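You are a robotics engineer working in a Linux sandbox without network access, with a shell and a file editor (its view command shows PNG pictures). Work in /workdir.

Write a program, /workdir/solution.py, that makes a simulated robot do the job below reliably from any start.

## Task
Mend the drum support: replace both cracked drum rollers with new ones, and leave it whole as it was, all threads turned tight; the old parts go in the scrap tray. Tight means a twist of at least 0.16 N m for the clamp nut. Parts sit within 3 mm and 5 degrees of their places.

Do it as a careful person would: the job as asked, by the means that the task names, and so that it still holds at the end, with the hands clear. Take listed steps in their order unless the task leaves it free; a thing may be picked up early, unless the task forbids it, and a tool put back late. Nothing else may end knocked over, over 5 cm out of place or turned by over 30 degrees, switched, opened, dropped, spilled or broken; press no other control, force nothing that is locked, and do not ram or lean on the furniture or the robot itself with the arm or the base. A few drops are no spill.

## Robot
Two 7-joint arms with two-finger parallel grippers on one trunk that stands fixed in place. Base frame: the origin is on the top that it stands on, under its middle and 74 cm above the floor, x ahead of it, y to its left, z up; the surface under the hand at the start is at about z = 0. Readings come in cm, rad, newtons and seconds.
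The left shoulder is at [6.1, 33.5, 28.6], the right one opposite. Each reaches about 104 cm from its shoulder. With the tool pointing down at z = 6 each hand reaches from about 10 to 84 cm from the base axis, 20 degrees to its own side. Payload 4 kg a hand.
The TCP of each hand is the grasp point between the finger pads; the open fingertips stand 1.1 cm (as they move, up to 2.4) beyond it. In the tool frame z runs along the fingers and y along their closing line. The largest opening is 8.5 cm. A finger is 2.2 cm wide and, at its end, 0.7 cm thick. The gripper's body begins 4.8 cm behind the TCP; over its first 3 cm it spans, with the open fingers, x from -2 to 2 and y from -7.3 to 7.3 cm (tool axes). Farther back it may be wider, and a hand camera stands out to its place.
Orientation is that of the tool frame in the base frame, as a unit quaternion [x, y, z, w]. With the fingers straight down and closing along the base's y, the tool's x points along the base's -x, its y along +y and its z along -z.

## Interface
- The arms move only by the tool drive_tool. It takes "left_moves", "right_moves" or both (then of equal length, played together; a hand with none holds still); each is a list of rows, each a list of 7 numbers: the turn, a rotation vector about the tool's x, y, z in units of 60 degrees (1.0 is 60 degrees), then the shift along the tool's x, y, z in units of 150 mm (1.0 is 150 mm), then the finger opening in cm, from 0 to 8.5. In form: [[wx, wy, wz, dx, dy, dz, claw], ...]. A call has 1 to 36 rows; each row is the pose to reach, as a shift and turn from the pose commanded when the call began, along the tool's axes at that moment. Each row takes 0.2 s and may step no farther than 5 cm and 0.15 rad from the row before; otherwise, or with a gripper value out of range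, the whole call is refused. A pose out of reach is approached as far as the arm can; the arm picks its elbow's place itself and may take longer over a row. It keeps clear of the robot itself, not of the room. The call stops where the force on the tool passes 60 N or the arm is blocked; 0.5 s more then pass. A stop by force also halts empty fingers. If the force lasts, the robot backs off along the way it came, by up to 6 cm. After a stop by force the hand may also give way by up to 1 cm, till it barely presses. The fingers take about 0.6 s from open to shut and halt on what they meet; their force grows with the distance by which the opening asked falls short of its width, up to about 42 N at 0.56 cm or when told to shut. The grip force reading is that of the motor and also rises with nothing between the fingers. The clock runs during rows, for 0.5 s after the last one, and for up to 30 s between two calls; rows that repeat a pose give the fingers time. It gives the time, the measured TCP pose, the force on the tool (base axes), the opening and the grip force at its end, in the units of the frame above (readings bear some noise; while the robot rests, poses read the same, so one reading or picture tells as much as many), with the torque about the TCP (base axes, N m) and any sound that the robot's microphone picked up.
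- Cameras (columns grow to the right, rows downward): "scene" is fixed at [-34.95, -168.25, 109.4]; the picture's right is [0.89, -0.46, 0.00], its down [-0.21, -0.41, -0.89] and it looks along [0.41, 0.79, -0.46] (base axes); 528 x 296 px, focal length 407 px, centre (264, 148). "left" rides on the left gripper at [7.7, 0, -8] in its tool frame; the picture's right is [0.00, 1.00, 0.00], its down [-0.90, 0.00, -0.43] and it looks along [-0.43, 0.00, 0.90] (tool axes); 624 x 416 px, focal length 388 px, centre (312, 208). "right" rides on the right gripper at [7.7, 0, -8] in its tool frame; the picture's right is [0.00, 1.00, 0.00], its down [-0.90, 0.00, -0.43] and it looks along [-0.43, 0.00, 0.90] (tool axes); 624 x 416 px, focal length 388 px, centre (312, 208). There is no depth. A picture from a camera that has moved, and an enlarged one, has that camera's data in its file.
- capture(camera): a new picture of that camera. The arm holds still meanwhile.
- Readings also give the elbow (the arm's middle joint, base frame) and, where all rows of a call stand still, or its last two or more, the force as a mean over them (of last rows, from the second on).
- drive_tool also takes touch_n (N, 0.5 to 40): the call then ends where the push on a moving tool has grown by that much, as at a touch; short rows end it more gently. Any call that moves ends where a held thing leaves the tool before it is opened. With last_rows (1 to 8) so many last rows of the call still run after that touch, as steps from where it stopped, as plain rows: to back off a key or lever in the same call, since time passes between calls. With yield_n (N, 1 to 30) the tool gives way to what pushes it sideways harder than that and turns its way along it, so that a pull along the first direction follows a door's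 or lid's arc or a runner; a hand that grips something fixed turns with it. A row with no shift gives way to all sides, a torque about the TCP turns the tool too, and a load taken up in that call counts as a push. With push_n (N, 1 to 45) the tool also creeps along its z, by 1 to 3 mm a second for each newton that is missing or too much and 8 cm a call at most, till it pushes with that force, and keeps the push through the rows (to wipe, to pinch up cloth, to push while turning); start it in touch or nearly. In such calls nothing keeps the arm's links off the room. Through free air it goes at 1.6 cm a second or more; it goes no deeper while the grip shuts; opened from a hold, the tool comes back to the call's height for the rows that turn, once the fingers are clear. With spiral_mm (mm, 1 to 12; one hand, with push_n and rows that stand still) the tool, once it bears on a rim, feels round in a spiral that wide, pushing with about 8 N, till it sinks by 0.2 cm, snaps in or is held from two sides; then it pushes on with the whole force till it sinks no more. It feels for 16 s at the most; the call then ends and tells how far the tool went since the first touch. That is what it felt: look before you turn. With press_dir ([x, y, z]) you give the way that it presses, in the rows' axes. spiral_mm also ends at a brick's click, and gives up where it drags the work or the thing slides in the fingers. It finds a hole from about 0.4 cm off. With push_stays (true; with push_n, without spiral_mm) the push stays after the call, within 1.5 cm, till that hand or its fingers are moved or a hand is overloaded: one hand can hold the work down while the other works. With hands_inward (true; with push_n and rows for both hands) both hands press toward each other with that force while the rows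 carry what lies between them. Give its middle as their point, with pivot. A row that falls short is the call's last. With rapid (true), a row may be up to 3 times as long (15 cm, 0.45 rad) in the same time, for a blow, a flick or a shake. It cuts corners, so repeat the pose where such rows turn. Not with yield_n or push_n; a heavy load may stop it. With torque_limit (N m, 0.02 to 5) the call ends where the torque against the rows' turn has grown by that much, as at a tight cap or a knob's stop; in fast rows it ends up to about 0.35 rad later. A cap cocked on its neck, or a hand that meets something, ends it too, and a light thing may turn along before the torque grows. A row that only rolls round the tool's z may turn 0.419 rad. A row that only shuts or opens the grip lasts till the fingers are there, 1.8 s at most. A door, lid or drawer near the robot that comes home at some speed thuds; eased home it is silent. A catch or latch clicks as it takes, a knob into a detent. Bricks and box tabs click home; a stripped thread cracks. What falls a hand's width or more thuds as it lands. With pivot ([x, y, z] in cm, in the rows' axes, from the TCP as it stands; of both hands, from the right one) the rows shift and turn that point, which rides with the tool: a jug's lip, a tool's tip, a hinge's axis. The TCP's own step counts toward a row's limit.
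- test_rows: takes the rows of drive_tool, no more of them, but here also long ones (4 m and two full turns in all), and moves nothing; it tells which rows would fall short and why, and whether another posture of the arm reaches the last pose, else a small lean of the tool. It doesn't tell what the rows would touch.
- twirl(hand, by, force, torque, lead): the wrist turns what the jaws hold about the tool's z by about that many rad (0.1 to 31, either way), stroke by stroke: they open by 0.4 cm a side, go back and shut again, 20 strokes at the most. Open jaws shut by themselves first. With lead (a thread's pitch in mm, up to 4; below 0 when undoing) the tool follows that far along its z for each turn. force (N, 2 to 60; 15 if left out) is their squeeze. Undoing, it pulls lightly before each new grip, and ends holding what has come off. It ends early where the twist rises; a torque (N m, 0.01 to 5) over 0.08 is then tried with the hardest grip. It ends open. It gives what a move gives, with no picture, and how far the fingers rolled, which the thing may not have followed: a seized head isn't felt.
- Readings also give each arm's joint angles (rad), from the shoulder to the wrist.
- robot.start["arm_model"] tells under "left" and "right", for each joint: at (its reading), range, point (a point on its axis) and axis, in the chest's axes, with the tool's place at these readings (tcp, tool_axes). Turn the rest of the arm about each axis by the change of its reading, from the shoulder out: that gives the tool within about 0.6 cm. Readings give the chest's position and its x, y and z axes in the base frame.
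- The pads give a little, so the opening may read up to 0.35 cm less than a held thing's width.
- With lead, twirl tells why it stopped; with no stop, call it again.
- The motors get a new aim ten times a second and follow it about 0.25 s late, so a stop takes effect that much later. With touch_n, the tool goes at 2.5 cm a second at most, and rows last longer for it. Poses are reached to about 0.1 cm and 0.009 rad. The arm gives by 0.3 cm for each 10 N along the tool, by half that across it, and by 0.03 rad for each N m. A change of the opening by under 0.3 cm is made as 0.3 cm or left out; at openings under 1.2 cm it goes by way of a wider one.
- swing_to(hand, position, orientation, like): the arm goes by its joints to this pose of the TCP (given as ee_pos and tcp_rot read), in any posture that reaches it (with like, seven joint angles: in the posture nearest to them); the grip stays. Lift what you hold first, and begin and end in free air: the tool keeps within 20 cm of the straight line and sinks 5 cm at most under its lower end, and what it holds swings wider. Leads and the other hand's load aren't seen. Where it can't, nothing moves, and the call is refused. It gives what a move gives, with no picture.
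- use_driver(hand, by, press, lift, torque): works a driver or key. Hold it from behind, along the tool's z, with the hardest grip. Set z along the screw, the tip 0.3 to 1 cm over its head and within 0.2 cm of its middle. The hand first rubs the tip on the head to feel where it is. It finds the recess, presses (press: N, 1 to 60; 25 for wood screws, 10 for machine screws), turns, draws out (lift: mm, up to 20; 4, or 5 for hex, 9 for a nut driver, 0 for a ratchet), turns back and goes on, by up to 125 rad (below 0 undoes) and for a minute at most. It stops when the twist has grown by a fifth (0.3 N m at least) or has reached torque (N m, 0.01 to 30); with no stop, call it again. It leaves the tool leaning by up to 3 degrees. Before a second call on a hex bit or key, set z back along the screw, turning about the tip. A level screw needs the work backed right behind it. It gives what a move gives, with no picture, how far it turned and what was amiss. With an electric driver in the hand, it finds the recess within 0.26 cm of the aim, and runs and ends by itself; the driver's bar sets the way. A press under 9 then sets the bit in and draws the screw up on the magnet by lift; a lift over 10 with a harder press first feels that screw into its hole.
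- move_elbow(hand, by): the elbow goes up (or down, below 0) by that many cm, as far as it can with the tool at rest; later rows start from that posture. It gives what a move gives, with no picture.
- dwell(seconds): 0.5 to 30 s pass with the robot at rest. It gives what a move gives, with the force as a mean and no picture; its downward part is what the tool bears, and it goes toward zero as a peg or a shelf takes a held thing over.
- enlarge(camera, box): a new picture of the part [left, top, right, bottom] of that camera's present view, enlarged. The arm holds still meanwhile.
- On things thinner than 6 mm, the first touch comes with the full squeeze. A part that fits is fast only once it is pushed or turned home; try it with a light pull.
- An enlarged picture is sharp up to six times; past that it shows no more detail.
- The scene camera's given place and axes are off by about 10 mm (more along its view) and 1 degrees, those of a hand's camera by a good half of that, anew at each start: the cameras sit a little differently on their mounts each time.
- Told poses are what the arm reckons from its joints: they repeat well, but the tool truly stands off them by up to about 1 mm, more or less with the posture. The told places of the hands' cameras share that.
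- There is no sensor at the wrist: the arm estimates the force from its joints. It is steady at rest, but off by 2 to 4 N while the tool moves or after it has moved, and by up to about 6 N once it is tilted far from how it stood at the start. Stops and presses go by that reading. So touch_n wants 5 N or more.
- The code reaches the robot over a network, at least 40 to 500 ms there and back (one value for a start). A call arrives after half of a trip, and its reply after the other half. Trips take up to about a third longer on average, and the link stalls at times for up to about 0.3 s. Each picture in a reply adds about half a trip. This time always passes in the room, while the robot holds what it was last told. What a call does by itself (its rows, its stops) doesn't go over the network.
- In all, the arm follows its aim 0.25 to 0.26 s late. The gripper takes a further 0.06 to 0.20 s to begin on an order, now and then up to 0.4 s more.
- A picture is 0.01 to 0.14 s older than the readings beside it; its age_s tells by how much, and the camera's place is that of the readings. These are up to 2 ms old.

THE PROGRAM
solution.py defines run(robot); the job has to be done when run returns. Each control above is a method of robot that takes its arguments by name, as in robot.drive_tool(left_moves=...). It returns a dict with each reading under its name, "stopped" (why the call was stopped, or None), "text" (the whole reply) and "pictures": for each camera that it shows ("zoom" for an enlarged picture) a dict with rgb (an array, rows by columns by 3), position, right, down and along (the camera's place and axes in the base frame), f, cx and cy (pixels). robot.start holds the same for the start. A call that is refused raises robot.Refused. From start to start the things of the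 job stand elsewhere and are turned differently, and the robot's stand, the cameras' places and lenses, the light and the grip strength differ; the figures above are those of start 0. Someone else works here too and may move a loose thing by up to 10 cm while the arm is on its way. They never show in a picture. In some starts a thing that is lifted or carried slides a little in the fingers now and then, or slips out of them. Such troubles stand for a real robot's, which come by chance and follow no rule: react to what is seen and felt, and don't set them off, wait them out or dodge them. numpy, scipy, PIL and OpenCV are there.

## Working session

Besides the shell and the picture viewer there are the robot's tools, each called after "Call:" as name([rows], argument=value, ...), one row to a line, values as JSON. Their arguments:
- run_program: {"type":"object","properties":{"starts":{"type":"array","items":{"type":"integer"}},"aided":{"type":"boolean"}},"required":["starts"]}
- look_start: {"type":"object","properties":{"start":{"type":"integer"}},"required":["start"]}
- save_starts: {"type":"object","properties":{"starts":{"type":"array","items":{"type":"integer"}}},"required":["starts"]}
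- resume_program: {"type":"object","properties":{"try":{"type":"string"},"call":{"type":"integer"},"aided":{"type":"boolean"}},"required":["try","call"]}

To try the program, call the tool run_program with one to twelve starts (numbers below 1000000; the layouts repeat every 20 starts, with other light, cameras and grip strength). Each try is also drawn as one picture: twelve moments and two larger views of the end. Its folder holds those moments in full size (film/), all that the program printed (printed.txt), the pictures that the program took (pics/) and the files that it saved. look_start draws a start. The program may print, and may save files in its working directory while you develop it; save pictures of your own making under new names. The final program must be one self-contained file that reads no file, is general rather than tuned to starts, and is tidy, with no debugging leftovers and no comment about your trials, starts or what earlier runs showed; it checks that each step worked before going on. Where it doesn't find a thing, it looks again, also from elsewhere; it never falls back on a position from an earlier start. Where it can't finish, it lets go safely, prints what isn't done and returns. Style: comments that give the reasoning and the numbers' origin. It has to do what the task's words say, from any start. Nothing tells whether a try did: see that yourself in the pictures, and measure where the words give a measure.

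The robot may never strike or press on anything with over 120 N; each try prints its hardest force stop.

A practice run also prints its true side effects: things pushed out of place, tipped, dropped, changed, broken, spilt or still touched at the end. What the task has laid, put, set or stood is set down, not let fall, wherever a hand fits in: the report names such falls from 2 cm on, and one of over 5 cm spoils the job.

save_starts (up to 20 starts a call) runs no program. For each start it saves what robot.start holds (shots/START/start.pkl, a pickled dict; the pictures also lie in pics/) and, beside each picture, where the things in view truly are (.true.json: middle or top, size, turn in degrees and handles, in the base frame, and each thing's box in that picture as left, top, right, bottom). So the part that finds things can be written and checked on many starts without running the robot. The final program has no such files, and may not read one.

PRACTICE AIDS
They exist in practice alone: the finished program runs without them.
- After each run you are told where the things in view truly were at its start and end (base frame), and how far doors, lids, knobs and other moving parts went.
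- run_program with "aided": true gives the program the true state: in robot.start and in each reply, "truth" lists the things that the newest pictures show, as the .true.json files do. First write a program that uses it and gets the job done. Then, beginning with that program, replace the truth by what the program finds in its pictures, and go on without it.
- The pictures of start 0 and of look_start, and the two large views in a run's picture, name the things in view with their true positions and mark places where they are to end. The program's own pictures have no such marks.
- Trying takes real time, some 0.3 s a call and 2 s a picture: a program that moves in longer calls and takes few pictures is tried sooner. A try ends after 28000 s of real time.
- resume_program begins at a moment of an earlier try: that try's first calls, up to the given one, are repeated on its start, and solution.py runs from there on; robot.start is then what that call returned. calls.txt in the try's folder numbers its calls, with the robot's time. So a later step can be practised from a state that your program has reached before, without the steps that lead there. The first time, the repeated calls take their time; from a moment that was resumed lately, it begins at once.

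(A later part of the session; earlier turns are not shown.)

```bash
                  self.cells[self.within(PLATE)] + PLATE_Z * UP,
                  *(self.cells[self.within(batten)] + (PLATE_Z - 0.3) * UP for batten in BATTENS),
                  disc(self.point(0, PULLEY_N, PULLEY_Z), PULLEY_RADIUS),
                  *(disc(self.point(u, 0, z), 0.6) for u in AXLE_U for z in np.arange(3, 11.5)),
                  block(at_height(self.tray, TRAY_SIZE[2]), self.tray_heading, *TRAY_SIZE[:2], rim=0.45),
                  *(disc(np.array([6.1, y, z]), 5.0)[::3]       # the arms' own columns
                    for y in (-33.5, 33.5) for z in np.arange(2, 44, 3))]
        for part in self.parts:
            if part is not but:
                top = part.at + part.kind.height * UP
                things.append(block(top, part.heading, BAR_LENGTH, 2 * BAR.radius)
                              if part.kind is BAR else disc(top, part.kind.radius))
        return np.concatenate(things)

    def free_spot(self, part, wish, usable):
        """The bare spot in front of the support that is nearest to the wish and passes `usable`."""
        free = self.bare.copy()
        free[self.cell(self.obstacles(but=part))] = False
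        room = ndimage.distance_transform_edt(np.pad(free, 1))[1:-1, 1:-1] * self.STEP
        if part.kind is BAR:        # it is laid down parallel to u
            room = ndimage.minimum_filter1d(room, int(BAR_LENGTH / self.STEP), 0)
        # Room for the open fingers, and to spare if the table has it.
        for spare in (4.5, 2.5):
            spots = self.cells[(room > part.kind.opening / 2 + spare) & (self.ns < 0)][::3]
            for spot in spots[np.argsort(np.linalg.norm(spots - wish, axis=1))]:
                if usable(spot):
                    return spot
        raise Trouble(f"there is no free spot for the {part.kind.name}")


def clearance(points, tcp, yaw, lean, opening):
    """How near the hand in this pose comes to any of the points."""
    local = ((points - tcp) @ tool_axes(yaw, lean))[:, None]
    low, high = hand_boxes(opening).transpose(1, 0, 2)
    outside = np.maximum(np.maximum(low - local, local - high), 0)
    return float(np.sqrt((outside ** 2).sum(-1).min(initial=100.0)))


E
cat > src/e_job.py <<'E'
# ----------------------------------------------------------------------------------------- the job

ASIDE, SCRAP, FIT = "aside", "scrap", "fit"
LEANS = (0, 8, -8, 16, -16, 24, -24)
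# Views of a stud for the calibration: height, turn, shift ahead and shift sideways.  The turns
# tell the camera's place from the stud's, and the heights and shifts its tilt from its place.
NEAR_VIEWS = ((22, 40, 0, 0), (15, 40, 0, 0), (15, 130, 0, 0), (15, 220, 0, 0), (15, 305, 0, 0),
              (20, 130, 0, 6), (20, 130, 0, -6), (20, 40, 5, 0), (17, 40, -4, 0))
FAR_VIEWS = ((15, 40, 0, 0), (15, 130, 0, 0), (15, 40, -5, 0))


class Job:
    def __init__(self, robot):
        self.robot = robot
        self.arms = [Arm(robot, "right"), Arm(robot, "left")]
        self.working = None     # the arm that is over the table; the other one is parked
        self.table = None

    # ---- getting about

    def park(self, arm):
        """Up beside its own shoulder: clear of the work and of the other arm."""
        spot = np.array([29.0, arm.sign * 49.6, 38.0])
        self.route(arm, spot, arm.yaw_at(spot, 40), 0.0)

    def travel(self, arm, target, yaw, lean=0.0):
        """Bring this arm to the target, or to the travel height above it."""
        if self.working not in (arm, None):
            self.park(self.working)
        self.working = arm
        self.route(arm, at_height(target, max(target[2], TRAVEL_Z)), yaw, lean)

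    def route(self, arm, target, yaw, lean):
        """Low places near the leaflet are entered and left from the front, without turning."""
        def front_of(point):
            n = self.table.place(point)[1] if self.table else 0
            return point - n * self.table.n if n > 7 and point[2] < SURVEY_Z - 1 else None

        arm.rise()
        if norm(target - arm.aim) > 4 or abs(yaw - arm.yaw) > 20:
            if front_of(arm.aim) is not None:
                arm.go(front_of(arm.aim))
            if front_of(target) is not None:
                arm.go(front_of(target), yaw, lean)
        arm.go(target, yaw, lean)

    def look_round(self, point, turns=(25, 80, 135, 190, 245, 300)):
        """Views all round from high above the point, by the arm that reaches it best."""
        point = at_height(point, SURVEY_Z)
        arm = min(self.arms, key=lambda arm: arm.strain(point))
        while arm.strain(point) > 0.95:
            point = point + at_height(arm.shoulder - point, 0) * 0.05
        for turn in turns:
            self.travel(arm, point, arm.yaw_at(point, turn))
            yield arm.look()

    # ---- finding things

    def find_support(self):
        """Roughly, as the cameras aren't calibrated yet.  The hands stay above the leaflet."""
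        def views():
            yield from first
            for spot in ((35, -12), (35, 12), (55, -20), (55, 20)):
                yield from self.look_round(np.array([*spot, 0.0]), (25, 115, 205, 295))

        first = [View(arm, self.robot.start["pictures"][arm.side]) for arm in self.arms]
        for arm in self.arms:
            arm.go(at_height(arm.aim, max(arm.aim[2], SURVEY_Z)))
            self.park(arm)
        studs = next(filter(None, map(find_studs, views())), None)
        if studs is None:
            raise Trouble("the support is not to be seen")
        self.table = Table(studs)

    def calibrate(self, arm):
        """Fit the camera's mounting and the studs' places to views of the studs' tips.

        Each arm keeps its own figures, so its own errors cancel when it goes to what it saw."""
        rough = np.array([self.table.point(u, 0, TIP_Z) for u in AXLE_U])
        arm.studs, sightings = rough, []

        def misses(x):
            tips = [at_height(xy, TIP_Z) for xy in x[6:].reshape(2, 2)]
            return np.array([(view.pixels(tips[axle], x[:6]) - pixel) * scale
                             for view, axle, pixel, scale in sightings])

        def solve():
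            # A sighting is good to 0.3 mm; the mounting is off by about 7 mm and 0.01 rad.
            start = np.r_[np.zeros(6), rough[:, :2].ravel()]
            spread = np.r_[[0.7] * 3, [0.01] * 3, [3.0] * 4]
            x = least_squares(lambda x: np.r_[misses(x).ravel() / 0.03, (x - start) / spread],
                              start, loss="soft_l1", f_scale=2.0, x_scale=spread).x
            arm.mount = x[:6]
            arm.studs = np.array([at_height(xy, TIP_Z) for xy in x[6:].reshape(2, 2)])
            return np.linalg.norm(misses(x), axis=1)

        near = int(np.argmin([arm.strain(stud) for stud in rough]))
        for axle, poses in ((near, NEAR_VIEWS), (1 - near, FAR_VIEWS)):
            for z, turn, ahead, sideways in poses:
                stud = arm.studs[axle]
                yaw = arm.yaw_at(stud, turn)
                tcp = at_height(stud, z) + ahead * level_vector(yaw) + sideways * level_vector(yaw + 90)
                if arm.strain(tcp) > 1:
                    continue
                self.travel(arm, tcp, yaw)
                view = arm.look(stud, 4.5)
                for nut in find_round(view, NUT, at_height(stud, NUT.seat), 3.0)[:1]:
                    tip, _ = fit_rims(view, at_height(nut, TIP_Z), [(TIP_RADIUS, 0)], 0.5)
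                    sightings.append((view, axle, view.pixels(tip), norm(tip - view.eye()) / view.focal))
                    solve()
        if len(sightings) < 5 or (solve() < 0.1).sum() < 5:
            raise Trouble(f"the {arm.side} camera could not be calibrated")

        # A touch of the shut fingers on the tip ties the arm's heights to the support's.
        stud, fingertip = arm.studs[near], hand_boxes(0)[0, 1, 2]
        arm.opening = 0.0
        self.travel(arm, at_height(stud, TRAVEL_Z + 1.5), arm.yaw_at(stud, 40))
        if not arm.feel(stud + (fingertip - 2) * UP):
            raise Trouble("the stud is not where it was seen")
        arm.table = arm.position[2] - TIP_Z - fingertip
        arm.aim = arm.aim - arm.table * UP
        arm.rise()
        arm.set_fingers(8.5)
        solve()

    def survey(self):
        """Calibrate both hands, map the table, and find the tray and the new rollers."""
        views = []
        for arm, u in zip(self.arms, (-18, 22)):
            views += self.look_round(self.table.point(u, -3))
            self.calibrate(arm)
            self.table = Table(arm.studs)
        table = self.table
        further = [(0, -18), (40, 0), (0, 8), (-35, -10), (30, -22)]
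        while True:
            table.map_out(views)
            table.tray, table.tray_heading, share = find_slab(views, "red", TRAY_SIZE, table.origin, 55)
            rollers = self.new_rollers(views)
            if share > 0.7 and len(rollers) == 2:
                break
            if not further:
                raise Trouble("the scrap tray or a new roller is not to be seen")
            views += self.look_round(table.point(*further.pop(0)))

        table.parts = [Part(kind, axle, table.point(u, 0, kind.seat), True)
                       for kind in (NUT, SPACER, OLD_ROLLER) for axle, u in enumerate(AXLE_U)]
        table.parts.append(Part(BAR, None, table.point(0, 0, BAR.seat), True, heading_of(table.u)))
        table.parts += [Part(NEW_ROLLER, axle, at, False)
                        for axle, at in enumerate(sorted(rollers, key=table.place))]

    def new_rollers(self, views):
        """The two blue hubs that most views agree on.  Those printed on the leaflet lie above
        the table, so no two views put them at the same place."""
        seen = [at for view in views for at in find_round(view, NEW_ROLLER, at_height(view.tcp, 0), 50)]
        rollers = []
        while seen and len(rollers) < 2:
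            group = max(([b for b in seen if norm(a - b) < 1.5] for a in seen), key=len)
            middle = np.median(group, 0)
            if len(group) > 1 and self.table.leaflet[self.table.cell(middle)] < 5:
                rollers.append(middle)
            seen = [at for at in seen if norm(at - middle) > 4]
        return rollers

    def sight(self, view, part, span):
        """Look in this view for a part that lies loose.  Notes where it is, if it shows."""
        kind, around = part.kind, at_height(part.at, 0)
        if kind is BAR:
            size = (BAR_LENGTH, 2 * BAR.radius, BAR.height)
            middle, heading, share = find_slab([view], "orange", size, around, span)
            if share < 0.6:
                return False
            holes = [fit_rims(view, middle + u * level_vector(heading) + BAR.height * UP, BAR.rims)[0]
                     for u in AXLE_U]
            if abs(norm(holes[1] - holes[0]) - np.ptp(AXLE_U)) < 0.3:
                middle, heading = at_height(np.mean(holes, 0), 0), heading_of(holes[1] - holes[0])
            part.at, part.heading = middle, heading
            return True
        twins = [other.at for other in self.table.parts if other.kind is kind and other is not part]
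        for at in sorted(find_round(view, kind, around, span), key=lambda at: norm(at - around)):
            if all(norm((at - twin)[:2]) > 2 * kind.radius for twin in twins):
                top, clarity = fit_rims(view, at + kind.height * UP, kind.rims)
                if clarity > 0.7:
                    part.at = top - kind.height * UP
                    return True
        return False

    def search(self, part):
        """Look for a part that is not where it was: round that place, then all over the table."""
        others = [self.table.point(u, n) for u, n in ((0, -15), (30, -5), (-25, -8), (0, 6))]
        for point in (part.at, *others):
            if any(self.sight(view, part, 60) for view in self.look_round(point)):
                return
        raise Trouble(f"the {part.kind.name} is not to be seen")

    # ---- choosing how to hold a part

    def seat(self, arm, part):
        """Where the part's foot belongs on the support."""
        studs = arm.studs if part.kind is BAR else arm.studs[[part.axle]]
        return at_height(studs.mean(0), part.kind.seat)

    def grips(self, arm, part, foot, heading, leans=(0,), opening=None):
        """The hand's poses that hold the part at this place, as (cost, TCP, yaw, lean).

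        The cost grows as the arm nears the end of its reach and the hand nears other things."""
        kind = part.kind
        points = self.table.obstacles(but=part)
        apart = np.linalg.norm((points - foot)[:, :2], axis=1)
        points = points[(points[:, 2] > foot[2] + 0.2) & (apart > kind.radius) & (apart < 22)]
        if kind is BAR:
            yaws = [nearest_turn(heading + end, arm.yaw_at(foot, 170)) for end in (0, 180)]
        else:
            yaws = [arm.yaw_at(foot, turn) for turn in range(25, 320, 10)]
        for lean, yaw in itertools.product(leans, yaws):
            tcp = foot + kind.grip * UP - (BAR_OFFSET if kind is BAR else 0) * level_vector(yaw)
            strain = arm.strain(tcp, yaw, lean)
            turn = arm.sign * (yaw - arm.yaw_at(foot, 0))
            if strain <= 1 and 10 <= turn <= 330:
                gap = clearance(points, tcp, yaw, lean, opening or kind.opening)
                crowding = 6 * max(0, 1.0 - gap) + 0.2 * max(0, 2.5 - gap)
                yield strain + crowding + abs(lean) / 40 + abs(turn - 45) / 2000, tcp, yaw, lean

    def destination(self, arm, part, goal):
        return self.seat(arm, part) if goal == FIT else self.table.tray

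    def goal_strain(self, arm, part, goal):
        if goal == ASIDE:
            return 0.0
        spare = 0.2 if goal == SCRAP else 0.0       # for the two ends of the tray
        return arm.strain(self.destination(arm, part, goal) + part.kind.grip * UP) + spare

    def plan_pick(self, part, goal):
        """The best arm and pose.  One that can't go on to the goal costs a second handling."""
        options = []
        for arm in self.arms:
            foot = self.seat(arm, part) if part.fitted else part.at
            heading = heading_of(arm.studs[1] - arm.studs[0]) if part.fitted else part.heading
            leans = LEANS if part.kind.height > 2 and not part.fitted else (0,)
            onward = self.goal_strain(arm, part, goal)
            for cost, tcp, yaw, lean in self.grips(arm, part, foot, heading, leans):
                direct = onward <= 1 and lean == 0
                options.append((cost + (onward if direct else 2.5), arm, tcp, yaw, lean))
        if not options:
            raise Trouble(f"neither hand reaches the {part.kind.name}")
        return min(options, key=lambda option: option[0])[1:]

    def best_grip(self, arm, part, foot, heading=0.0, opening=None):
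        options = list(self.grips(arm, part, foot, heading, (arm.lean,), opening))
        if not options:
            raise Trouble(f"the {arm.side} hand does not reach {np.round(foot, 1)}")
        return min(options, key=lambda option: option[0])[2]

    # ---- handling

    def pick(self, part, goal):
        """Take the part and lift it.  A loose one is looked at last thing: it may have been moved."""
        kind = part.kind
        for _ in range(6):
            arm, tcp, yaw, lean = self.plan_pick(part, goal)
            arm.opening = kind.opening
            if not part.fitted:
                before, heading = part.at, part.heading
                if kind is BAR:     # seen from its side, both of its holes show
                    across = min((nearest_turn(heading + side, arm.yaw_at(part.at, 170))
                                  for side in (90, -90)), key=lambda angle: abs(angle - yaw))
                    self.travel(arm, part.at, across)
                else:
                    self.travel(arm, tcp, yaw, lean)
                if not self.sight(arm.look(), part, 13):
                    self.search(part)
                    continue
                if norm(part.at - before) > 1.5:
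                    continue
                if kind is BAR:
                    yaw = nearest_turn(part.heading, yaw, 180)
                    tcp = part.at + kind.grip * UP - BAR_OFFSET * level_vector(yaw)
                else:
                    tcp = tcp + part.at - before
            self.travel(arm, tcp, yaw, lean)
            arm.feel(tcp)
            if arm.position[2] < tcp[2] + 0.3:
                arm.set_fingers(0.0)
                if abs(arm.width - 2 * kind.radius) < 0.4:
                    self.lift(arm, part, self.seat(arm, part) if part.fitted else part.at)
                    return arm
                arm.set_fingers(kind.opening)
            arm.rise()
        raise Trouble(f"the {kind.name} could not be gripped")

    def lift(self, arm, part, foot):
        """The fingers have centred the part between them; note how it sits, and go up."""
        arm.part, arm.hold = part, (foot - arm.position) @ arm.axes * (1, 0, 1)
        part.fitted = False
        arm.rise()

    def unscrew(self, nut):
        """Turn the nut off its stud and lift it."""
        for _ in range(2):
            arm, tcp, yaw, _ = self.plan_pick(nut, ASIDE)
            arm.opening = NUT.opening
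            self.travel(arm, tcp, yaw)
            if arm.feel(tcp) and arm.position[2] > tcp[2] + 0.3:
                continue
            for _ in range(5):      # a call makes 2.5 turns at most
                if "come off" in arm.twirl(by=-20, lead=-PITCH, force=40):
                    arm.opening = 0.0
                    self.lift(arm, nut, arm.position - NUT.grip * UP)
                    return arm
        raise Trouble("a clamp nut does not come off")

    def set_down(self, arm, foot, yaw):
        """Lower the held part till it stands, and let go.  Not if it meets something higher up."""
        part = arm.part
        tcp = foot - tool_axes(yaw, arm.lean) @ arm.hold
        self.travel(arm, tcp, yaw, arm.lean)
        stands = arm.feel(tcp - 0.8 * UP) and arm.position[2] < tcp[2] + 0.7
        if stands:
            part.at = at_height(arm.position + arm.axes @ arm.hold, foot[2])
            part.heading = arm.yaw
            arm.release()
        arm.rise()
        return stands

    def set_aside(self, arm, part, goal):
        """Lay the part on a bare spot, from which the arm that suits its goal can take it."""
        table = self.table
        taker = min(self.arms, key=lambda other: self.goal_strain(other, part, goal if goal != ASIDE else FIT))
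        u = 0 if part.kind is BAR else AXLE_U[part.axle]
        wish = table.point(2 * u, -14) if goal == ASIDE else table.point(u, -18)

        def usable(spot):
            tcp = spot + part.kind.grip * UP
            return max(taker.strain(tcp), arm.strain(tcp)) < 0.8

        for _ in range(4):
            spot = table.free_spot(part, wish, usable)
            if self.set_down(arm, spot, self.best_grip(arm, part, spot, heading_of(table.u))):
                return
            table.bare[table.cell(disc(spot, 4.0))] = False
        raise Trouble(f"the {part.kind.name} could not be set down")

    def scrap(self, arm, part):
        """Stand the roller in the emptier end of the tray, which is looked at last thing."""
        table = self.table
        for attempt in range(8):
            sides = [nearest_turn(table.tray_heading + side, arm.yaw_at(table.tray, 170)) for side in (90, -90)]
            sides.sort(key=lambda yaw: abs(yaw - arm.yaw_at(table.tray, 100)))
            self.travel(arm, table.tray, sides[attempt // 2 % 2])
            view = arm.look()
            before = table.tray
            middle, heading, share = find_slab([view], "red", TRAY_SIZE, before, 14)
            if share > 0.15:
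                table.tray, table.tray_heading = middle, heading
            if share < 0.3 or norm(middle - before) > 1.0:
                continue
            ends = [at_height(middle, TRAY_FLOOR) + end * level_vector(heading) for end in (-4.2, 4.2)]

            def redness(end):
                points = disc(end + 1.5 * UP, 2.5)
                return view.colour("red", points[view.shows(points)]).mean()

            foot = max(ends, key=redness)
            for other in table.parts:
                if other.kind is OLD_ROLLER and other is not part and not other.fitted:
                    other.at = min(ends, key=redness)
            if self.set_down(arm, foot, self.best_grip(arm, part, foot, opening=7.3)):
                return
        raise Trouble("the cracked roller could not be set down in the tray")

    def hole_in_hand(self, arm):
        """From the TCP to the top of the held part's hole (of the bar, the one under the camera)."""
        kind = arm.part.kind
        top = arm.position + arm.axes @ arm.hold + kind.height * UP
        if kind is BAR:
            top = top + AXLE_U[0] * level_vector(arm.yaw)
        seen, clarity = fit_rims(arm.look(top, max(kind.radius, 1.8)), top, kind.rims, 1.0)
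        return (seen if clarity > 0.7 else top) - arm.position

    def fit(self, arm, part):
        """Lower the part over its stud, and let go only once it is down on its seat."""
        kind, foot = part.kind, self.seat(arm, part)
        yaw = self.best_grip(arm, part, foot, heading_of(arm.studs[1] - arm.studs[0]))
        stud = foot + (AXLE_U[0] * level_vector(yaw) if kind is BAR else 0)
        bottom = (THREAD_START if kind is NUT else kind.seat) + arm.hold[2]
        self.travel(arm, foot - tool_axes(yaw) @ arm.hold, yaw)
        for _ in range(3):
            tcp = at_height(stud - self.hole_in_hand(arm), bottom)
            self.travel(arm, tcp, yaw)
            # The hole has under 1 mm of play, the arm lands within 1 mm: it may catch on the
            # stud's tip or on the axle's shoulder, and then has to feel round for the way in.
            for _ in range(3):
                touched = arm.feel(tcp - 0.8 * UP)
                if arm.position[2] > bottom + 0.4:
                    arm.drive(arm.aim, rest=1, push_n=10, spiral_mm=4)
                    tcp = at_height(arm.aim, bottom)
                if touched and abs(arm.position[2] - bottom) < 0.4:
                    arm.release()
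                    part.at, part.fitted, part.heading = foot, True, yaw
                    if kind is NUT:
                        self.tighten(arm, part)
                    arm.rise()
                    return
            arm.rise()
        raise Trouble(f"the {kind.name} does not go onto its axle")

    def tighten(self, arm, nut):
        """Run the nut down from the start of its thread till the twist rises to TIGHT."""
        stud = arm.studs[nut.axle]
        arm.go(at_height(stud, THREAD_START + NUT.grip + 0.1), arm.yaw_at(stud, 40))
        for _ in range(5):      # 2.5 turns each
            if "torque asked" in arm.twirl(by=16, lead=PITCH, force=20, torque=TIGHT):
                return
        raise Trouble("a clamp nut does not come tight")

    def bring(self, part, goal):
        """Take the part to its goal, by way of the table if the hand that has it can't."""
        for _ in range(6):
            try:
                screwed = part.kind is NUT and part.fitted
                arm = self.unscrew(part) if screwed else self.pick(part, goal)
                if goal == ASIDE:
                    return self.set_aside(arm, part, goal)
                if arm.lean or self.goal_strain(arm, part, goal) > 1:
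                    self.set_aside(arm, part, goal)
                else:
                    return (self.fit if goal == FIT else self.scrap)(arm, part)
            except Slipped as slip:
                print(f"{slip}; looking for it")
                part.at = self.working.position
                self.working.set_fingers(8.5)
                self.search(part)
        raise Trouble(f"the {part.kind.name} keeps slipping")

    # ---- the whole

    def steps(self):
        """The job as (what, how), in order."""
        def handle(kind, axle, goal):
            return lambda: self.bring(
                next(p for p in self.table.parts if p.kind is kind and p.axle == axle), goal)

        steps = [("find the support", self.find_support), ("survey the table", self.survey)]
        for verb, kind, goal in (
                ("take off", NUT, ASIDE), ("take off", BAR, ASIDE), ("take off", SPACER, ASIDE),
                ("scrap", OLD_ROLLER, SCRAP), ("fit", NEW_ROLLER, FIT), ("refit", SPACER, FIT),
                ("refit", BAR, FIT), ("refit and tighten", NUT, FIT)):
            for axle, side in [(None, "")] if kind is BAR else [(0, "right "), (1, "left ")]:
                steps.append((f"{verb} the {side}{kind.name}", handle(kind, axle, goal)))
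        return steps

    def withdraw(self):
        """Set down what a hand still holds, and take the hands clear."""
        arm = self.working
        if arm and arm.part:
            self.set_aside(arm, arm.part, ASIDE)
        if arm:
            self.park(arm)


def run(robot):
    job = Job(robot)
    steps = job.steps()
    try:
        while steps:
            steps[0][1]()
            steps.pop(0)
    except (Trouble, robot.Refused) as trouble:
        print(f"Stopped: {trouble}.  Not done: {'; '.join(what for what, _ in steps)}.")
    try:
        job.withdraw()
    except (Trouble, robot.Refused) as trouble:
        print(f"The hands could not be taken clear: {trouble}.")
    if not steps:
        print("Both rollers are replaced, the nuts are tight and the old rollers are in the tray.")
E
cat > src/z_dev.py <<'E'


# ======================= development tracing (not part of the final program)
import pickle as _pk, functools as _ft, traceback as _tb, time as _tm
_F=open('log.txt','w'); _V=[]; _depth=[0]; _N=[0]; _T={}
def _s(x):
    if isinstance(x,np.ndarray): return str(np.round(x,2).tolist()) if x.size<13 else f'<{x.shape}>'
    if isinstance(x,(float,np.floating)): return f'{x:.2f}'
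    if isinstance(x,Kind): return x.name
    if isinstance(x,Part): return f'{x.kind.name}{x.axle}@{_s(x.at)}'
    if isinstance(x,Arm): return x.side
    if isinstance(x,View): return f'V{x.idx}'
    if isinstance(x,(tuple,list)): return '('+','.join(_s(y) for y in x[:6])+')'
    if isinstance(x,(Job,Table)) or callable(x): return ''
    return str(x)
def _log(*a): _F.write(' '*_depth[0]+' '.join(str(x) for x in a)+'\n'); _F.flush()
class _Proxy:
    def __init__(s,r): s._r=r; s.start=r.start; s.Refused=r.Refused
    def __getattr__(s,n):
        f=getattr(s._r,n)
        def g(**k):
            try: r=f(**k)
            except s._r.Refused as e: _log('REFUSED',n,e); raise
            _N[0]+=1
            if n in('capture','enlarge'):
                _T['t']=r.get('truth')
            else:
                h=k.get('hand') or ('left' if 'left_moves' in k else 'right')
                ex=[l[:230] for l in r['text'].split('\n') if not l.startswith(('left_','right_','chest','clock')) and 'allow a turn' not in l]
                ex=['TOUCH' if 'changed by as much as was asked' in l else l for l in ex]
                o={a:b for a,b in k.items() if not a.endswith('moves') and a!='hand'}
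                if h+'_ee_pos' in r: _log(f'#{_N[0]}',n[:5],h[0],o or '','t',r['clock'],'p',r[h+'_ee_pos'],'F',r[h+'_force'],'w',r[h+'_width'],'J',np.round(r[h+'_joint angles'],1).tolist(),ex or '')
                else: _log(f'#{_N[0]}',n,ex)
            return r
        return g
_vi=View.__init__
def _vinit(s,arm,pic):
    _vi(s,arm,pic); s.idx=len(_V)
    _V.append(dict(side=arm.side,tcp=s.tcp,w=arm.width,mount=arm.mount.copy(),table=arm.table,wood=arm.wood.copy(),load=s.load,truth=_T.get('t'),call=_N[0],
        pic={**{k:v for k,v in pic.items() if k!='rgb'},'png':cv2.imencode('.png',np.ascontiguousarray(pic['rgb']))[1]}))
    tr=[f"{t['name'].replace('drum ','').replace('axle ','').replace('clamp ','')}{t['centre']}t{t.get('tilt')}" for t in (_T.get('t') or []) if 'centre' in t and norm((np.array(t['centre'])-s.tcp)[:2])<4.5]
    _log(f'#{_N[0]} V{s.idx}',*(tr if s.tcp[2]<16 else []))
View.__init__=_vinit
def _wrap(f,name,pre=True):
    @_ft.wraps(f)
    def g(*a,**k):
        if pre: _log('>',name,*[_s(x) for x in a])
        _depth[0]+=1
        try: r=f(*a,**k)
        except Exception as e: _depth[0]-=1; _log('<',name,'RAISED',repr(e)); raise
        _depth[0]-=1
        if not pre: _log('=',name,*[_s(x) for x in a[:4] if not isinstance(x,tuple)],'->',_s(r))
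        if name=='calibrate': _log('CAL',a[1].side,np.round(a[1].mount,3).tolist(),_s(a[1].studs),'table',_s(a[1].table))
        if name=='survey': _log('SURVEY',*[_s(p) for p in a[0].table.parts[-2:]],'tray',_s(a[0].table.tray),a[0].table.tray_heading); _T['map']=(a[0].table.bare.copy(),a[0].table.leaflet.copy())
        return r
    return g
for _n in ('calibrate','survey','find_support','search','pick','unscrew','set_aside','scrap','fit','tighten','bring','withdraw','recover','park'):
    if hasattr(Job,_n): setattr(Job,_n,_wrap(getattr(Job,_n),_n))
for _n in ('plan_pick','sight','hole_in_hand','set_down','seated','inspect'):
    if hasattr(Job,_n): setattr(Job,_n,_wrap(getattr(Job,_n),_n,False))
for _n in ('fit_rims','find_slab','find_studs'): globals()[_n]=_wrap(globals()[_n],_n,False)
_run=run
def run(robot):
    try: _run(_Proxy(robot))
    except Exception: _log(_tb.format_exc()); print(_tb.format_exc()[-600:])
    finally: _pk.dump(dict(views=_V,map=_T.get('map')),open('log.pkl','wb'))
E
cat > mk.sh <<'E'
#!/bin/sh
cd /workdir; cat src/[a-e]_*.py > main.py
if [ "$1" = final ]; then cp main.py solution.py; else cat main.py src/z_dev.py > solution.py; fi
python -m py_compile solution.py && wc -l main.py
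E
chmod +x mk.sh; ./mk.sh; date
```

```text
1032 main.py
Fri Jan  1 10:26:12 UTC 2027
```

Call:
run_program(starts=[0], aided=true)

```text
start 0: the program ran to its end; ended at 1459 s after 311 calls; force stops 0; side effects: none; picture: runs/010_start0/film.png
truly, at the start (base frame, cm): tie bar middle [55.0, 0.0, 8.6], turned -90.0 degrees; drum roller middle [44.9, 5.1, 1.5], turned -126.0 degrees; axle spacer middle [55.0, 10.0, 7.5], turned -90.0 degrees; drum roller middle [72.4, 27.6, 1.5], turned 19.0 degrees; axle spacer middle [55.0, -10.0, 7.5], turned -90.0 degrees; clamp nut middle [55.0, 10.0, 9.9], turned -90.0 degrees; clamp nut middle [55.0, -10.0, 9.9], turned -90.0 degrees; cracked drum roller middle [55.0, 10.0, 5.3], turned -90.0 degrees; cracked drum roller middle [55.0, -10.0, 5.3], turned -90.0 degrees; scrap top [55.0, -29.0, 0.4], turned -90.0 degrees; scrap tray middle [55.0, -29.0, 1.5], turned -90.0 degrees; leaflet middle [82.0, -10.6, 13.3], turned -83.0 degrees
truly, at the end (base frame, cm): tie bar middle [55.0, 0.0, 8.6], turned -90.0 degrees; drum roller middle [55.1, -10.0, 5.3], turned -154.0 degrees; axle spacer middle [55.0, 10.0, 7.5], turned -101.0 degrees; drum roller middle [55.1, 10.0, 5.3], turned 7.0 degrees; clamp nut middle [55.0, 10.0, 9.9], turned 89.0 degrees; cracked drum roller middle [59.1, -28.9, 1.9], turned -117.0 degrees; cracked drum roller middle [50.9, -29.0, 1.9], turned -100.0 degrees; scrap top [55.1, -29.0, 0.4], turned -90.0 degrees
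Both rollers are replaced, the nuts are tight and the old rollers are in the tray.
```

```bash
cd /workdir && wc -l main.py runs/010_start0/log.txt && cat runs/010_start0/printed.txt && sed 's/ J \[[^]]*\]//' runs/010_start0/log.txt | grep -v "drive . *t .*w [0-9.]* $" | cut -c1-210 | sed -n 1,140p
```

```text
 1032 main.py
  465 runs/010_start0/log.txt
 1497 total
Both rollers are replaced, the nuts are tight and the old rollers are in the tray.
> find_support 
 #0 V0
 #0 V1
 > park  right
 > park  left
 = find_studs V0 -> None
 = find_studs V1 -> ([55.98, 10.01, 11.05],[55.23, -10.09, 11.05])
> survey 
 #6 V2
 #8 V3
 #10 V4
 #12 V5
 #14 V6
 #16 V7
 > calibrate  right
  #19 V8
  = fit_rims V8 [55.23, -10.63, 11.05] ((0.32,0)) 0.50 -> ([55.02, -10.57, 11.05],1.55)
  #21 V9 spacer[55.0, -10.0, 7.5]t0 nut[55.0, -10.0, 9.9]t0 cracked roller[55.0, -10.0, 5.3]t0
  = fit_rims V9 [55.48, -10.69, 11.05] ((0.32,0)) 0.50 -> ([55.15, -10.56, 11.05],1.84)
  #23 V10 spacer[55.0, -10.0, 7.5]t0 nut[55.0, -10.0, 9.9]t0 cracked roller[55.0, -10.0, 5.3]t0
  = fit_rims V10 [54.46, -10.22, 11.05] ((0.32,0)) 0.50 -> ([54.51, -9.92, 11.05],2.13)
  #25 V11 spacer[55.0, -10.0, 7.5]t0 nut[55.0, -10.0, 9.9]t0 cracked roller[55.0, -10.0, 5.3]t0
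  = fit_rims V11 [54.85, -10.02, 11.05] ((0.32,0)) 0.50 -> ([55.0, -10.05, 11.05],2.64)
  #27 V12 spacer[55.0, -10.0, 7.5]t0 nut[55.0, -10.0, 9.9]t0 cracked roller[55.0, -10.0, 5.3]t0
  = fit_rims V12 [55.15, -9.88, 11.05] ((0.32,0)) 0.50 -> ([54.91, -10.4, 11.05],1.60)
  #30 V13
  = fit_rims V13 [54.69, -10.05, 11.05] ((0.32,0)) 0.50 -> ([54.93, -9.93, 11.05],2.45)
  #32 V14
  = fit_rims V14 [54.99, -10.2, 11.05] ((0.32,0)) 0.50 -> ([54.95, -9.98, 11.05],1.58)
  #34 V15
  = fit_rims V15 [55.14, -10.04, 11.05] ((0.32,0)) 0.50 -> ([54.89, -10.06, 11.05],1.34)
  #36 V16
  = fit_rims V16 [55.28, -10.05, 11.05] ((0.32,0)) 0.50 -> ([54.99, -10.05, 11.05],1.70)
  #38 V17 spacer[55.0, 10.0, 7.5]t0 nut[55.0, 10.0, 9.9]t0 cracked roller[55.0, 10.0, 5.3]t0
  = fit_rims V17 [55.38, 9.95, 11.05] ((0.32,0)) 0.50 -> ([55.06, 9.96, 11.05],1.69)
  #40 V18 spacer[55.0, 10.0, 7.5]t0 nut[55.0, 10.0, 9.9]t0 cracked roller[55.0, 10.0, 5.3]t0
  = fit_rims V18 [55.06, 9.66, 11.05] ((0.32,0)) 0.50 -> ([55.0, 9.95, 11.05],1.92)
  #42 V19
  = fit_rims V19 [55.62, 9.96, 11.05] ((0.32,0)) 0.50 -> ([55.51, 9.66, 11.05],1.23)
  #44 drive r {'touch_n': 6.0} t 68.8 p [55.0, -9.95, 13.47] F [-0.3, 1.7, 2.4] w 0.0 ['TOUCH']
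  #45 drive r {'touch_n': 6.0} t 69.9 p [55.0, -9.96, 13.47] F [-0.5, 1.4, 3.9] w 0.0 ['TOUCH']
 CAL right [-0.266, 0.448, 0.518, 0.009, 0.003, -0.011] [[54.98, -10.05, 11.05], [55.08, 9.91, 11.05]] table 0.02
 > park  right
 #50 V20
 #52 V21
 #54 V22
 #56 V23
 #58 V24
 #60 V25
 > calibrate  left
  #63 V26
  = fit_rims V26 [55.68, 10.23, 11.05] ((0.32,0)) 0.50 -> ([55.5, 10.15, 11.05],1.48)
  #65 V27 spacer[55.0, 10.0, 7.5]t0 nut[55.0, 10.0, 9.9]t0 cracked roller[55.0, 10.0, 5.3]t0
  = fit_rims V27 [56.07, 10.14, 11.05] ((0.32,0)) 0.50 -> ([55.78, 10.12, 11.05],1.48)
  #67 V28 nut[55.0, 10.0, 9.9]t0 cracked roller[55.0, 10.0, 5.3]t0
  = fit_rims V28 [54.94, 10.38, 11.05] ((0.32,0)) 0.50 -> ([55.14, 9.86, 11.05],1.47)
  #69 V29 spacer[55.0, 10.0, 7.5]t0 nut[55.0, 10.0, 9.9]t0 cracked roller[55.0, 10.0, 5.3]t0
  = fit_rims V29 [54.78, 10.29, 11.05] ((0.32,0)) 0.50 -> ([54.75, 10.23, 11.05],2.46)
  #71 V30 spacer[55.0, 10.0, 7.5]t0 nut[55.0, 10.0, 9.9]t0 cracked roller[55.0, 10.0, 5.3]t0
  = fit_rims V30 [54.95, 9.71, 11.05] ((0.32,0)) 0.50 -> ([54.89, 10.03, 11.05],1.90)
  #74 V31
  = fit_rims V31 [55.22, 10.16, 11.05] ((0.32,0)) 0.50 -> ([55.11, 9.74, 11.05],1.46)
  #76 V32
  = fit_rims V32 [54.79, 9.98, 11.05] ((0.32,0)) 0.50 -> ([54.99, 9.76, 11.05],1.99)
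  #78 V33
  = fit_rims V33 [55.11, 9.97, 11.05] ((0.32,0)) 0.50 -> ([54.93, 9.91, 11.05],2.19)
  #80 V34
  = fit_rims V34 [55.4, 10.12, 11.05] ((0.32,0)) 0.50 -> ([55.08, 10.07, 11.05],1.60)
  #83 V35 spacer[55.0, -10.0, 7.5]t0 nut[55.0, -10.0, 9.9]t0 cracked roller[55.0, -10.0, 5.3]t0
  = fit_rims V35 [55.28, -9.92, 11.05] ((0.32,0)) 0.50 -> ([55.04, -9.94, 11.05],1.74)
  #85 V36 spacer[55.0, -10.0, 7.5]t0 nut[55.0, -10.0, 9.9]t0 cracked roller[55.0, -10.0, 5.3]t0
  = fit_rims V36 [55.19, -9.79, 11.05] ((0.32,0)) 0.50 -> ([54.92, -10.32, 11.05],1.53)
  #87 V37
  = fit_rims V37 [54.25, -9.9, 11.05] ((0.32,0)) 0.50 -> ([54.55, -9.98, 11.05],1.45)
  #89 drive l {'touch_n': 6.0} t 136.8 p [54.92, 10.05, 13.52] F [-1.7, 0.8, 1.4] w 0.0 ['TOUCH']
  #90 drive l {'touch_n': 6.0} t 137.9 p [54.92, 10.05, 13.52] F [-1.2, 0.9, 0.9] w 0.0 ['TOUCH']
 CAL left [0.182, 0.193, 0.865, -0.005, -0.011, -0.012] [[54.94, -9.99, 11.05], [54.97, 9.98, 11.05]] table 0.07
 = find_slab (V2,V3,V4,V5,V6,V7) red [54.95, -0.01, 0.0] -> ([54.95, -29.01, 0.0],0.00,0.91)
SURVEY new roller0@[45.09, 5.02, 0.0] new roller1@[72.61, 27.74, 0.0] tray [54.95, -29.01, 0.0] 0.0
> bring  clamp nut0@[54.94, -10.01, 9.1] aside
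 > unscrew  clamp nut0@[54.94, -10.01, 9.1]
  = plan_pick  clamp nut0@[54.94, -10.01, 9.1] aside -> (right,[54.98, -10.05, 11.8],-19.37,0)
  > park  left
  #96 drive r {'touch_n': 6.0} t 160.2 p [54.86, -10.09, 11.74] F [0.7, 0.8, 0.8] w 4.64 
  #97 twirl r {'by': -20, 'lead': -1.25, 'force': 40} t 225.1 p [55.0, -10.01, 11.99] F [1.3, 0.6, 0.2] w 3.67 ['fingers rolled: -10.489', 'strokes: 5']
  #98 twirl r {'by': -20, 'lead': -1.25, 'force': 40} t 295.9 p [55.0, -10.06, 12.3] F [-0.2, 1.7, 1.4] w 3.59 ['fingers rolled: -12.566', 'strokes: 5']
  #99 twirl r {'by': -20, 'lead': -1.25, 'force': 40} t 368.0 p [55.0, -10.02, 12.56] F [-0.1, 1.2, 0.8] w 3.59 ['fingers rolled: -12.566', 'strokes: 5']
  #100 twirl r {'by': -20, 'lead': -1.25, 'force': 40} t 387.3 p [54.99, -10.01, 13.1] F [0.2, 1.8, 0.2] w 2.42 ['fingers rolled: -3.142', 'strokes: 2', 'stopped: it has come off its thread and is still held']
 > set_aside  right clamp nut0@[54.94, -10.01, 9.1] aside
   #103 drive r {'touch_n': 6.0} t 398.3 p [38.88, -19.5, 2.73] F [1.4, 1.7, 4.6] w 2.42 
   #104 drive r {'touch_n': 6.0} t 399.4 p [38.87, -19.49, 2.73] F [1.9, 1.4, 2.8] w 2.42 ['TOUCH']
   #105 drive r {'touch_n': 6.0} t 400.7 p [38.98, -19.47, 2.74] F [0.5, 0.3, 2.4] w 2.42 ['TOUCH']
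  = set_down  right [38.93, -19.49, 0.0] -21.89 -> True
> bring  clamp nut1@[54.97, 9.99, 9.1] aside
 > unscrew  clamp nut1@[54.97, 9.99, 9.1]
  = plan_pick  clamp nut1@[54.97, 9.99, 9.1] aside -> (left,[54.97, 9.98, 11.8],19.29,0)
  > park  right
  #111 drive l {'touch_n': 6.0} t 416.2 p [54.98, 10.12, 11.6] F [-2.4, 0.9, -1.0] w 4.64 
  #112 twirl l {'by': -20, 'lead': -1.25, 'force': 40} t 489.2 p [55.03, 9.99, 11.94] F [-2.6, 0.1, -0.7] w 3.67 ['fingers rolled: -14.853', 'strokes: 6']
  #113 twirl l {'by': -20, 'lead': -1.25, 'force': 40} t 559.7 p [55.06, 10.01, 12.26] F [-0.7, 1.8, -1.3] w 3.59 ['fingers rolled: -12.915', 'strokes: 5']
  #114 twirl l {'by': -20, 'lead': -1.25, 'force': 40} t 628.1 p [54.99, 10.07, 12.98] F [-0.6, 0.0, -0.8] w 2.42 ['fingers rolled: -12.566', 'strokes: 5', 'stopped: it has come off its thread and is still held
 > set_aside  left clamp nut1@[54.97, 9.99, 9.1] aside
   #119 drive l {'touch_n': 6.0} t 647.2 p [40.49, 19.94, 2.67] F [-1.1, 0.1, -0.6] w 2.42 
   #120 drive l {'touch_n': 6.0} t 648.3 p [40.47, 19.94, 2.56] F [-1.2, 1.0, 0.8] w 2.42 ['TOUCH']
   #121 drive l {'touch_n': 6.0} t 649.4 p [40.47, 19.94, 2.56] F [-1.2, -0.4, 0.9] w 2.42 ['TOUCH']
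  = set_down  left [40.48, 20.01, 0.0] 23.57 -> True
> bring  tie barNone@[54.95, -0.01, 8.2] aside
 > pick  tie barNone@[54.95, -0.01, 8.2] aside
  = plan_pick  tie barNone@[54.95, -0.01, 8.2] aside -> (left,[54.96, 2.99, 10.75],269.94,0)
  #126 drive l {'touch_n': 6.0} t 665.0 p [54.89, 2.98, 10.78] F [0.4, 1.6, 1.1] w 4.56 
 > set_aside  left tie barNone@[54.95, -0.01, 8.2] aside
   #131 drive l {'touch_n': 6.0} t 681.9 p [35.37, -2.49, 2.64] F [-0.4, 1.6, 2.0] w 2.61 
   #132 drive l {'touch_n': 6.0} t 682.9 p [35.36, -2.49, 2.64] F [0.0, 0.9, 0.4] w 2.61 ['TOUCH']
   #133 drive l {'touch_n': 6.0} t 684.0 p [35.37, -2.5, 2.64] F [0.3, 1.7, -1.0] w 2.61 ['TOUCH']
  = set_down  left [35.46, 0.51, 0.0] 89.94 -> True
> bring  spacer0@[54.94, -10.01, 6.8] aside
 > pick  spacer0@[54.94, -10.01, 6.8] aside
  = plan_pick  spacer0@[54.94, -10.01, 6.8] aside -> (right,[54.98, -10.05, 9.45],-19.37,0)
  > park  left
  #140 drive r {'touch_n': 6.0} t 703.8 p [54.89, -9.94, 9.37] F [0.6, 0.9, 0.8] w 4.41 
 > set_aside  right spacer0@[54.94, -10.01, 6.8] aside
   #144 drive r {'touch_n': 6.0} t 717.0 p [37.87, -27.45, 2.61] F [0.6, -0.7, 3.7] w 2.07 
   #145 drive r {'touch_n': 6.0} t 718.1 p [37.86, -27.45, 2.61] F [1.7, 0.6, 1.9] w 2.07 ['TOUCH']
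   #146 drive r {'touch_n': 6.0} t 719.1 p [37.88, -27.44, 2.6] F [0.7, 1.2, 2.1] w 2.03 ['TOUCH']
  = set_down  right [37.92, -27.49, 0.0] -34.30 -> True
> bring  spacer1@[54.97, 9.99, 6.8] aside
 > pick  spacer1@[54.97, 9.99, 6.8] aside
  = plan_pick  spacer1@[54.97, 9.99, 6.8] aside -> (left,[54.97, 9.98, 9.45],19.29,0)
  > park  right
  #152 drive l {'touch_n': 6.0} t 735.6 p [54.88, 9.93, 9.71] F [-0.1, 1.1, -1.7] w 4.45 
 > set_aside  left spacer1@[54.97, 9.99, 6.8] aside
   #156 drive l {'touch_n': 6.0} t 748.4 p [47.95, 22.42, 2.87] F [-0.4, 0.5, 0.0] w 2.03 
   #157 drive l {'touch_n': 6.0} t 749.5 p [47.95, 22.42, 2.88] F [-1.1, -0.2, 0.1] w 2.03 ['TOUCH']
   #158 drive l {'touch_n': 6.0} t 750.6 p [47.97, 22.4, 2.87] F [-1.8, 0.5, 0.1] w 2.03 ['TOUCH']
  = set_down  left [47.98, 22.5, 0.0] 40.28 -> True
> bring  cracked roller0@[54.94, -10.01, 3.8] scrap
 > pick  cracked roller0@[54.94, -10.01, 3.8] scrap
  = plan_pick  cracked roller0@[54.94, -10.01, 3.8] scrap -> (right,[54.98, -10.05, 6.6],-19.37,0)
  > park  left
  #163 drive r {'touch_n': 6.0} t 768.8 p [55.07, -10.05, 6.59] F [0.1, 1.0, 0.1] w 8.5 
```

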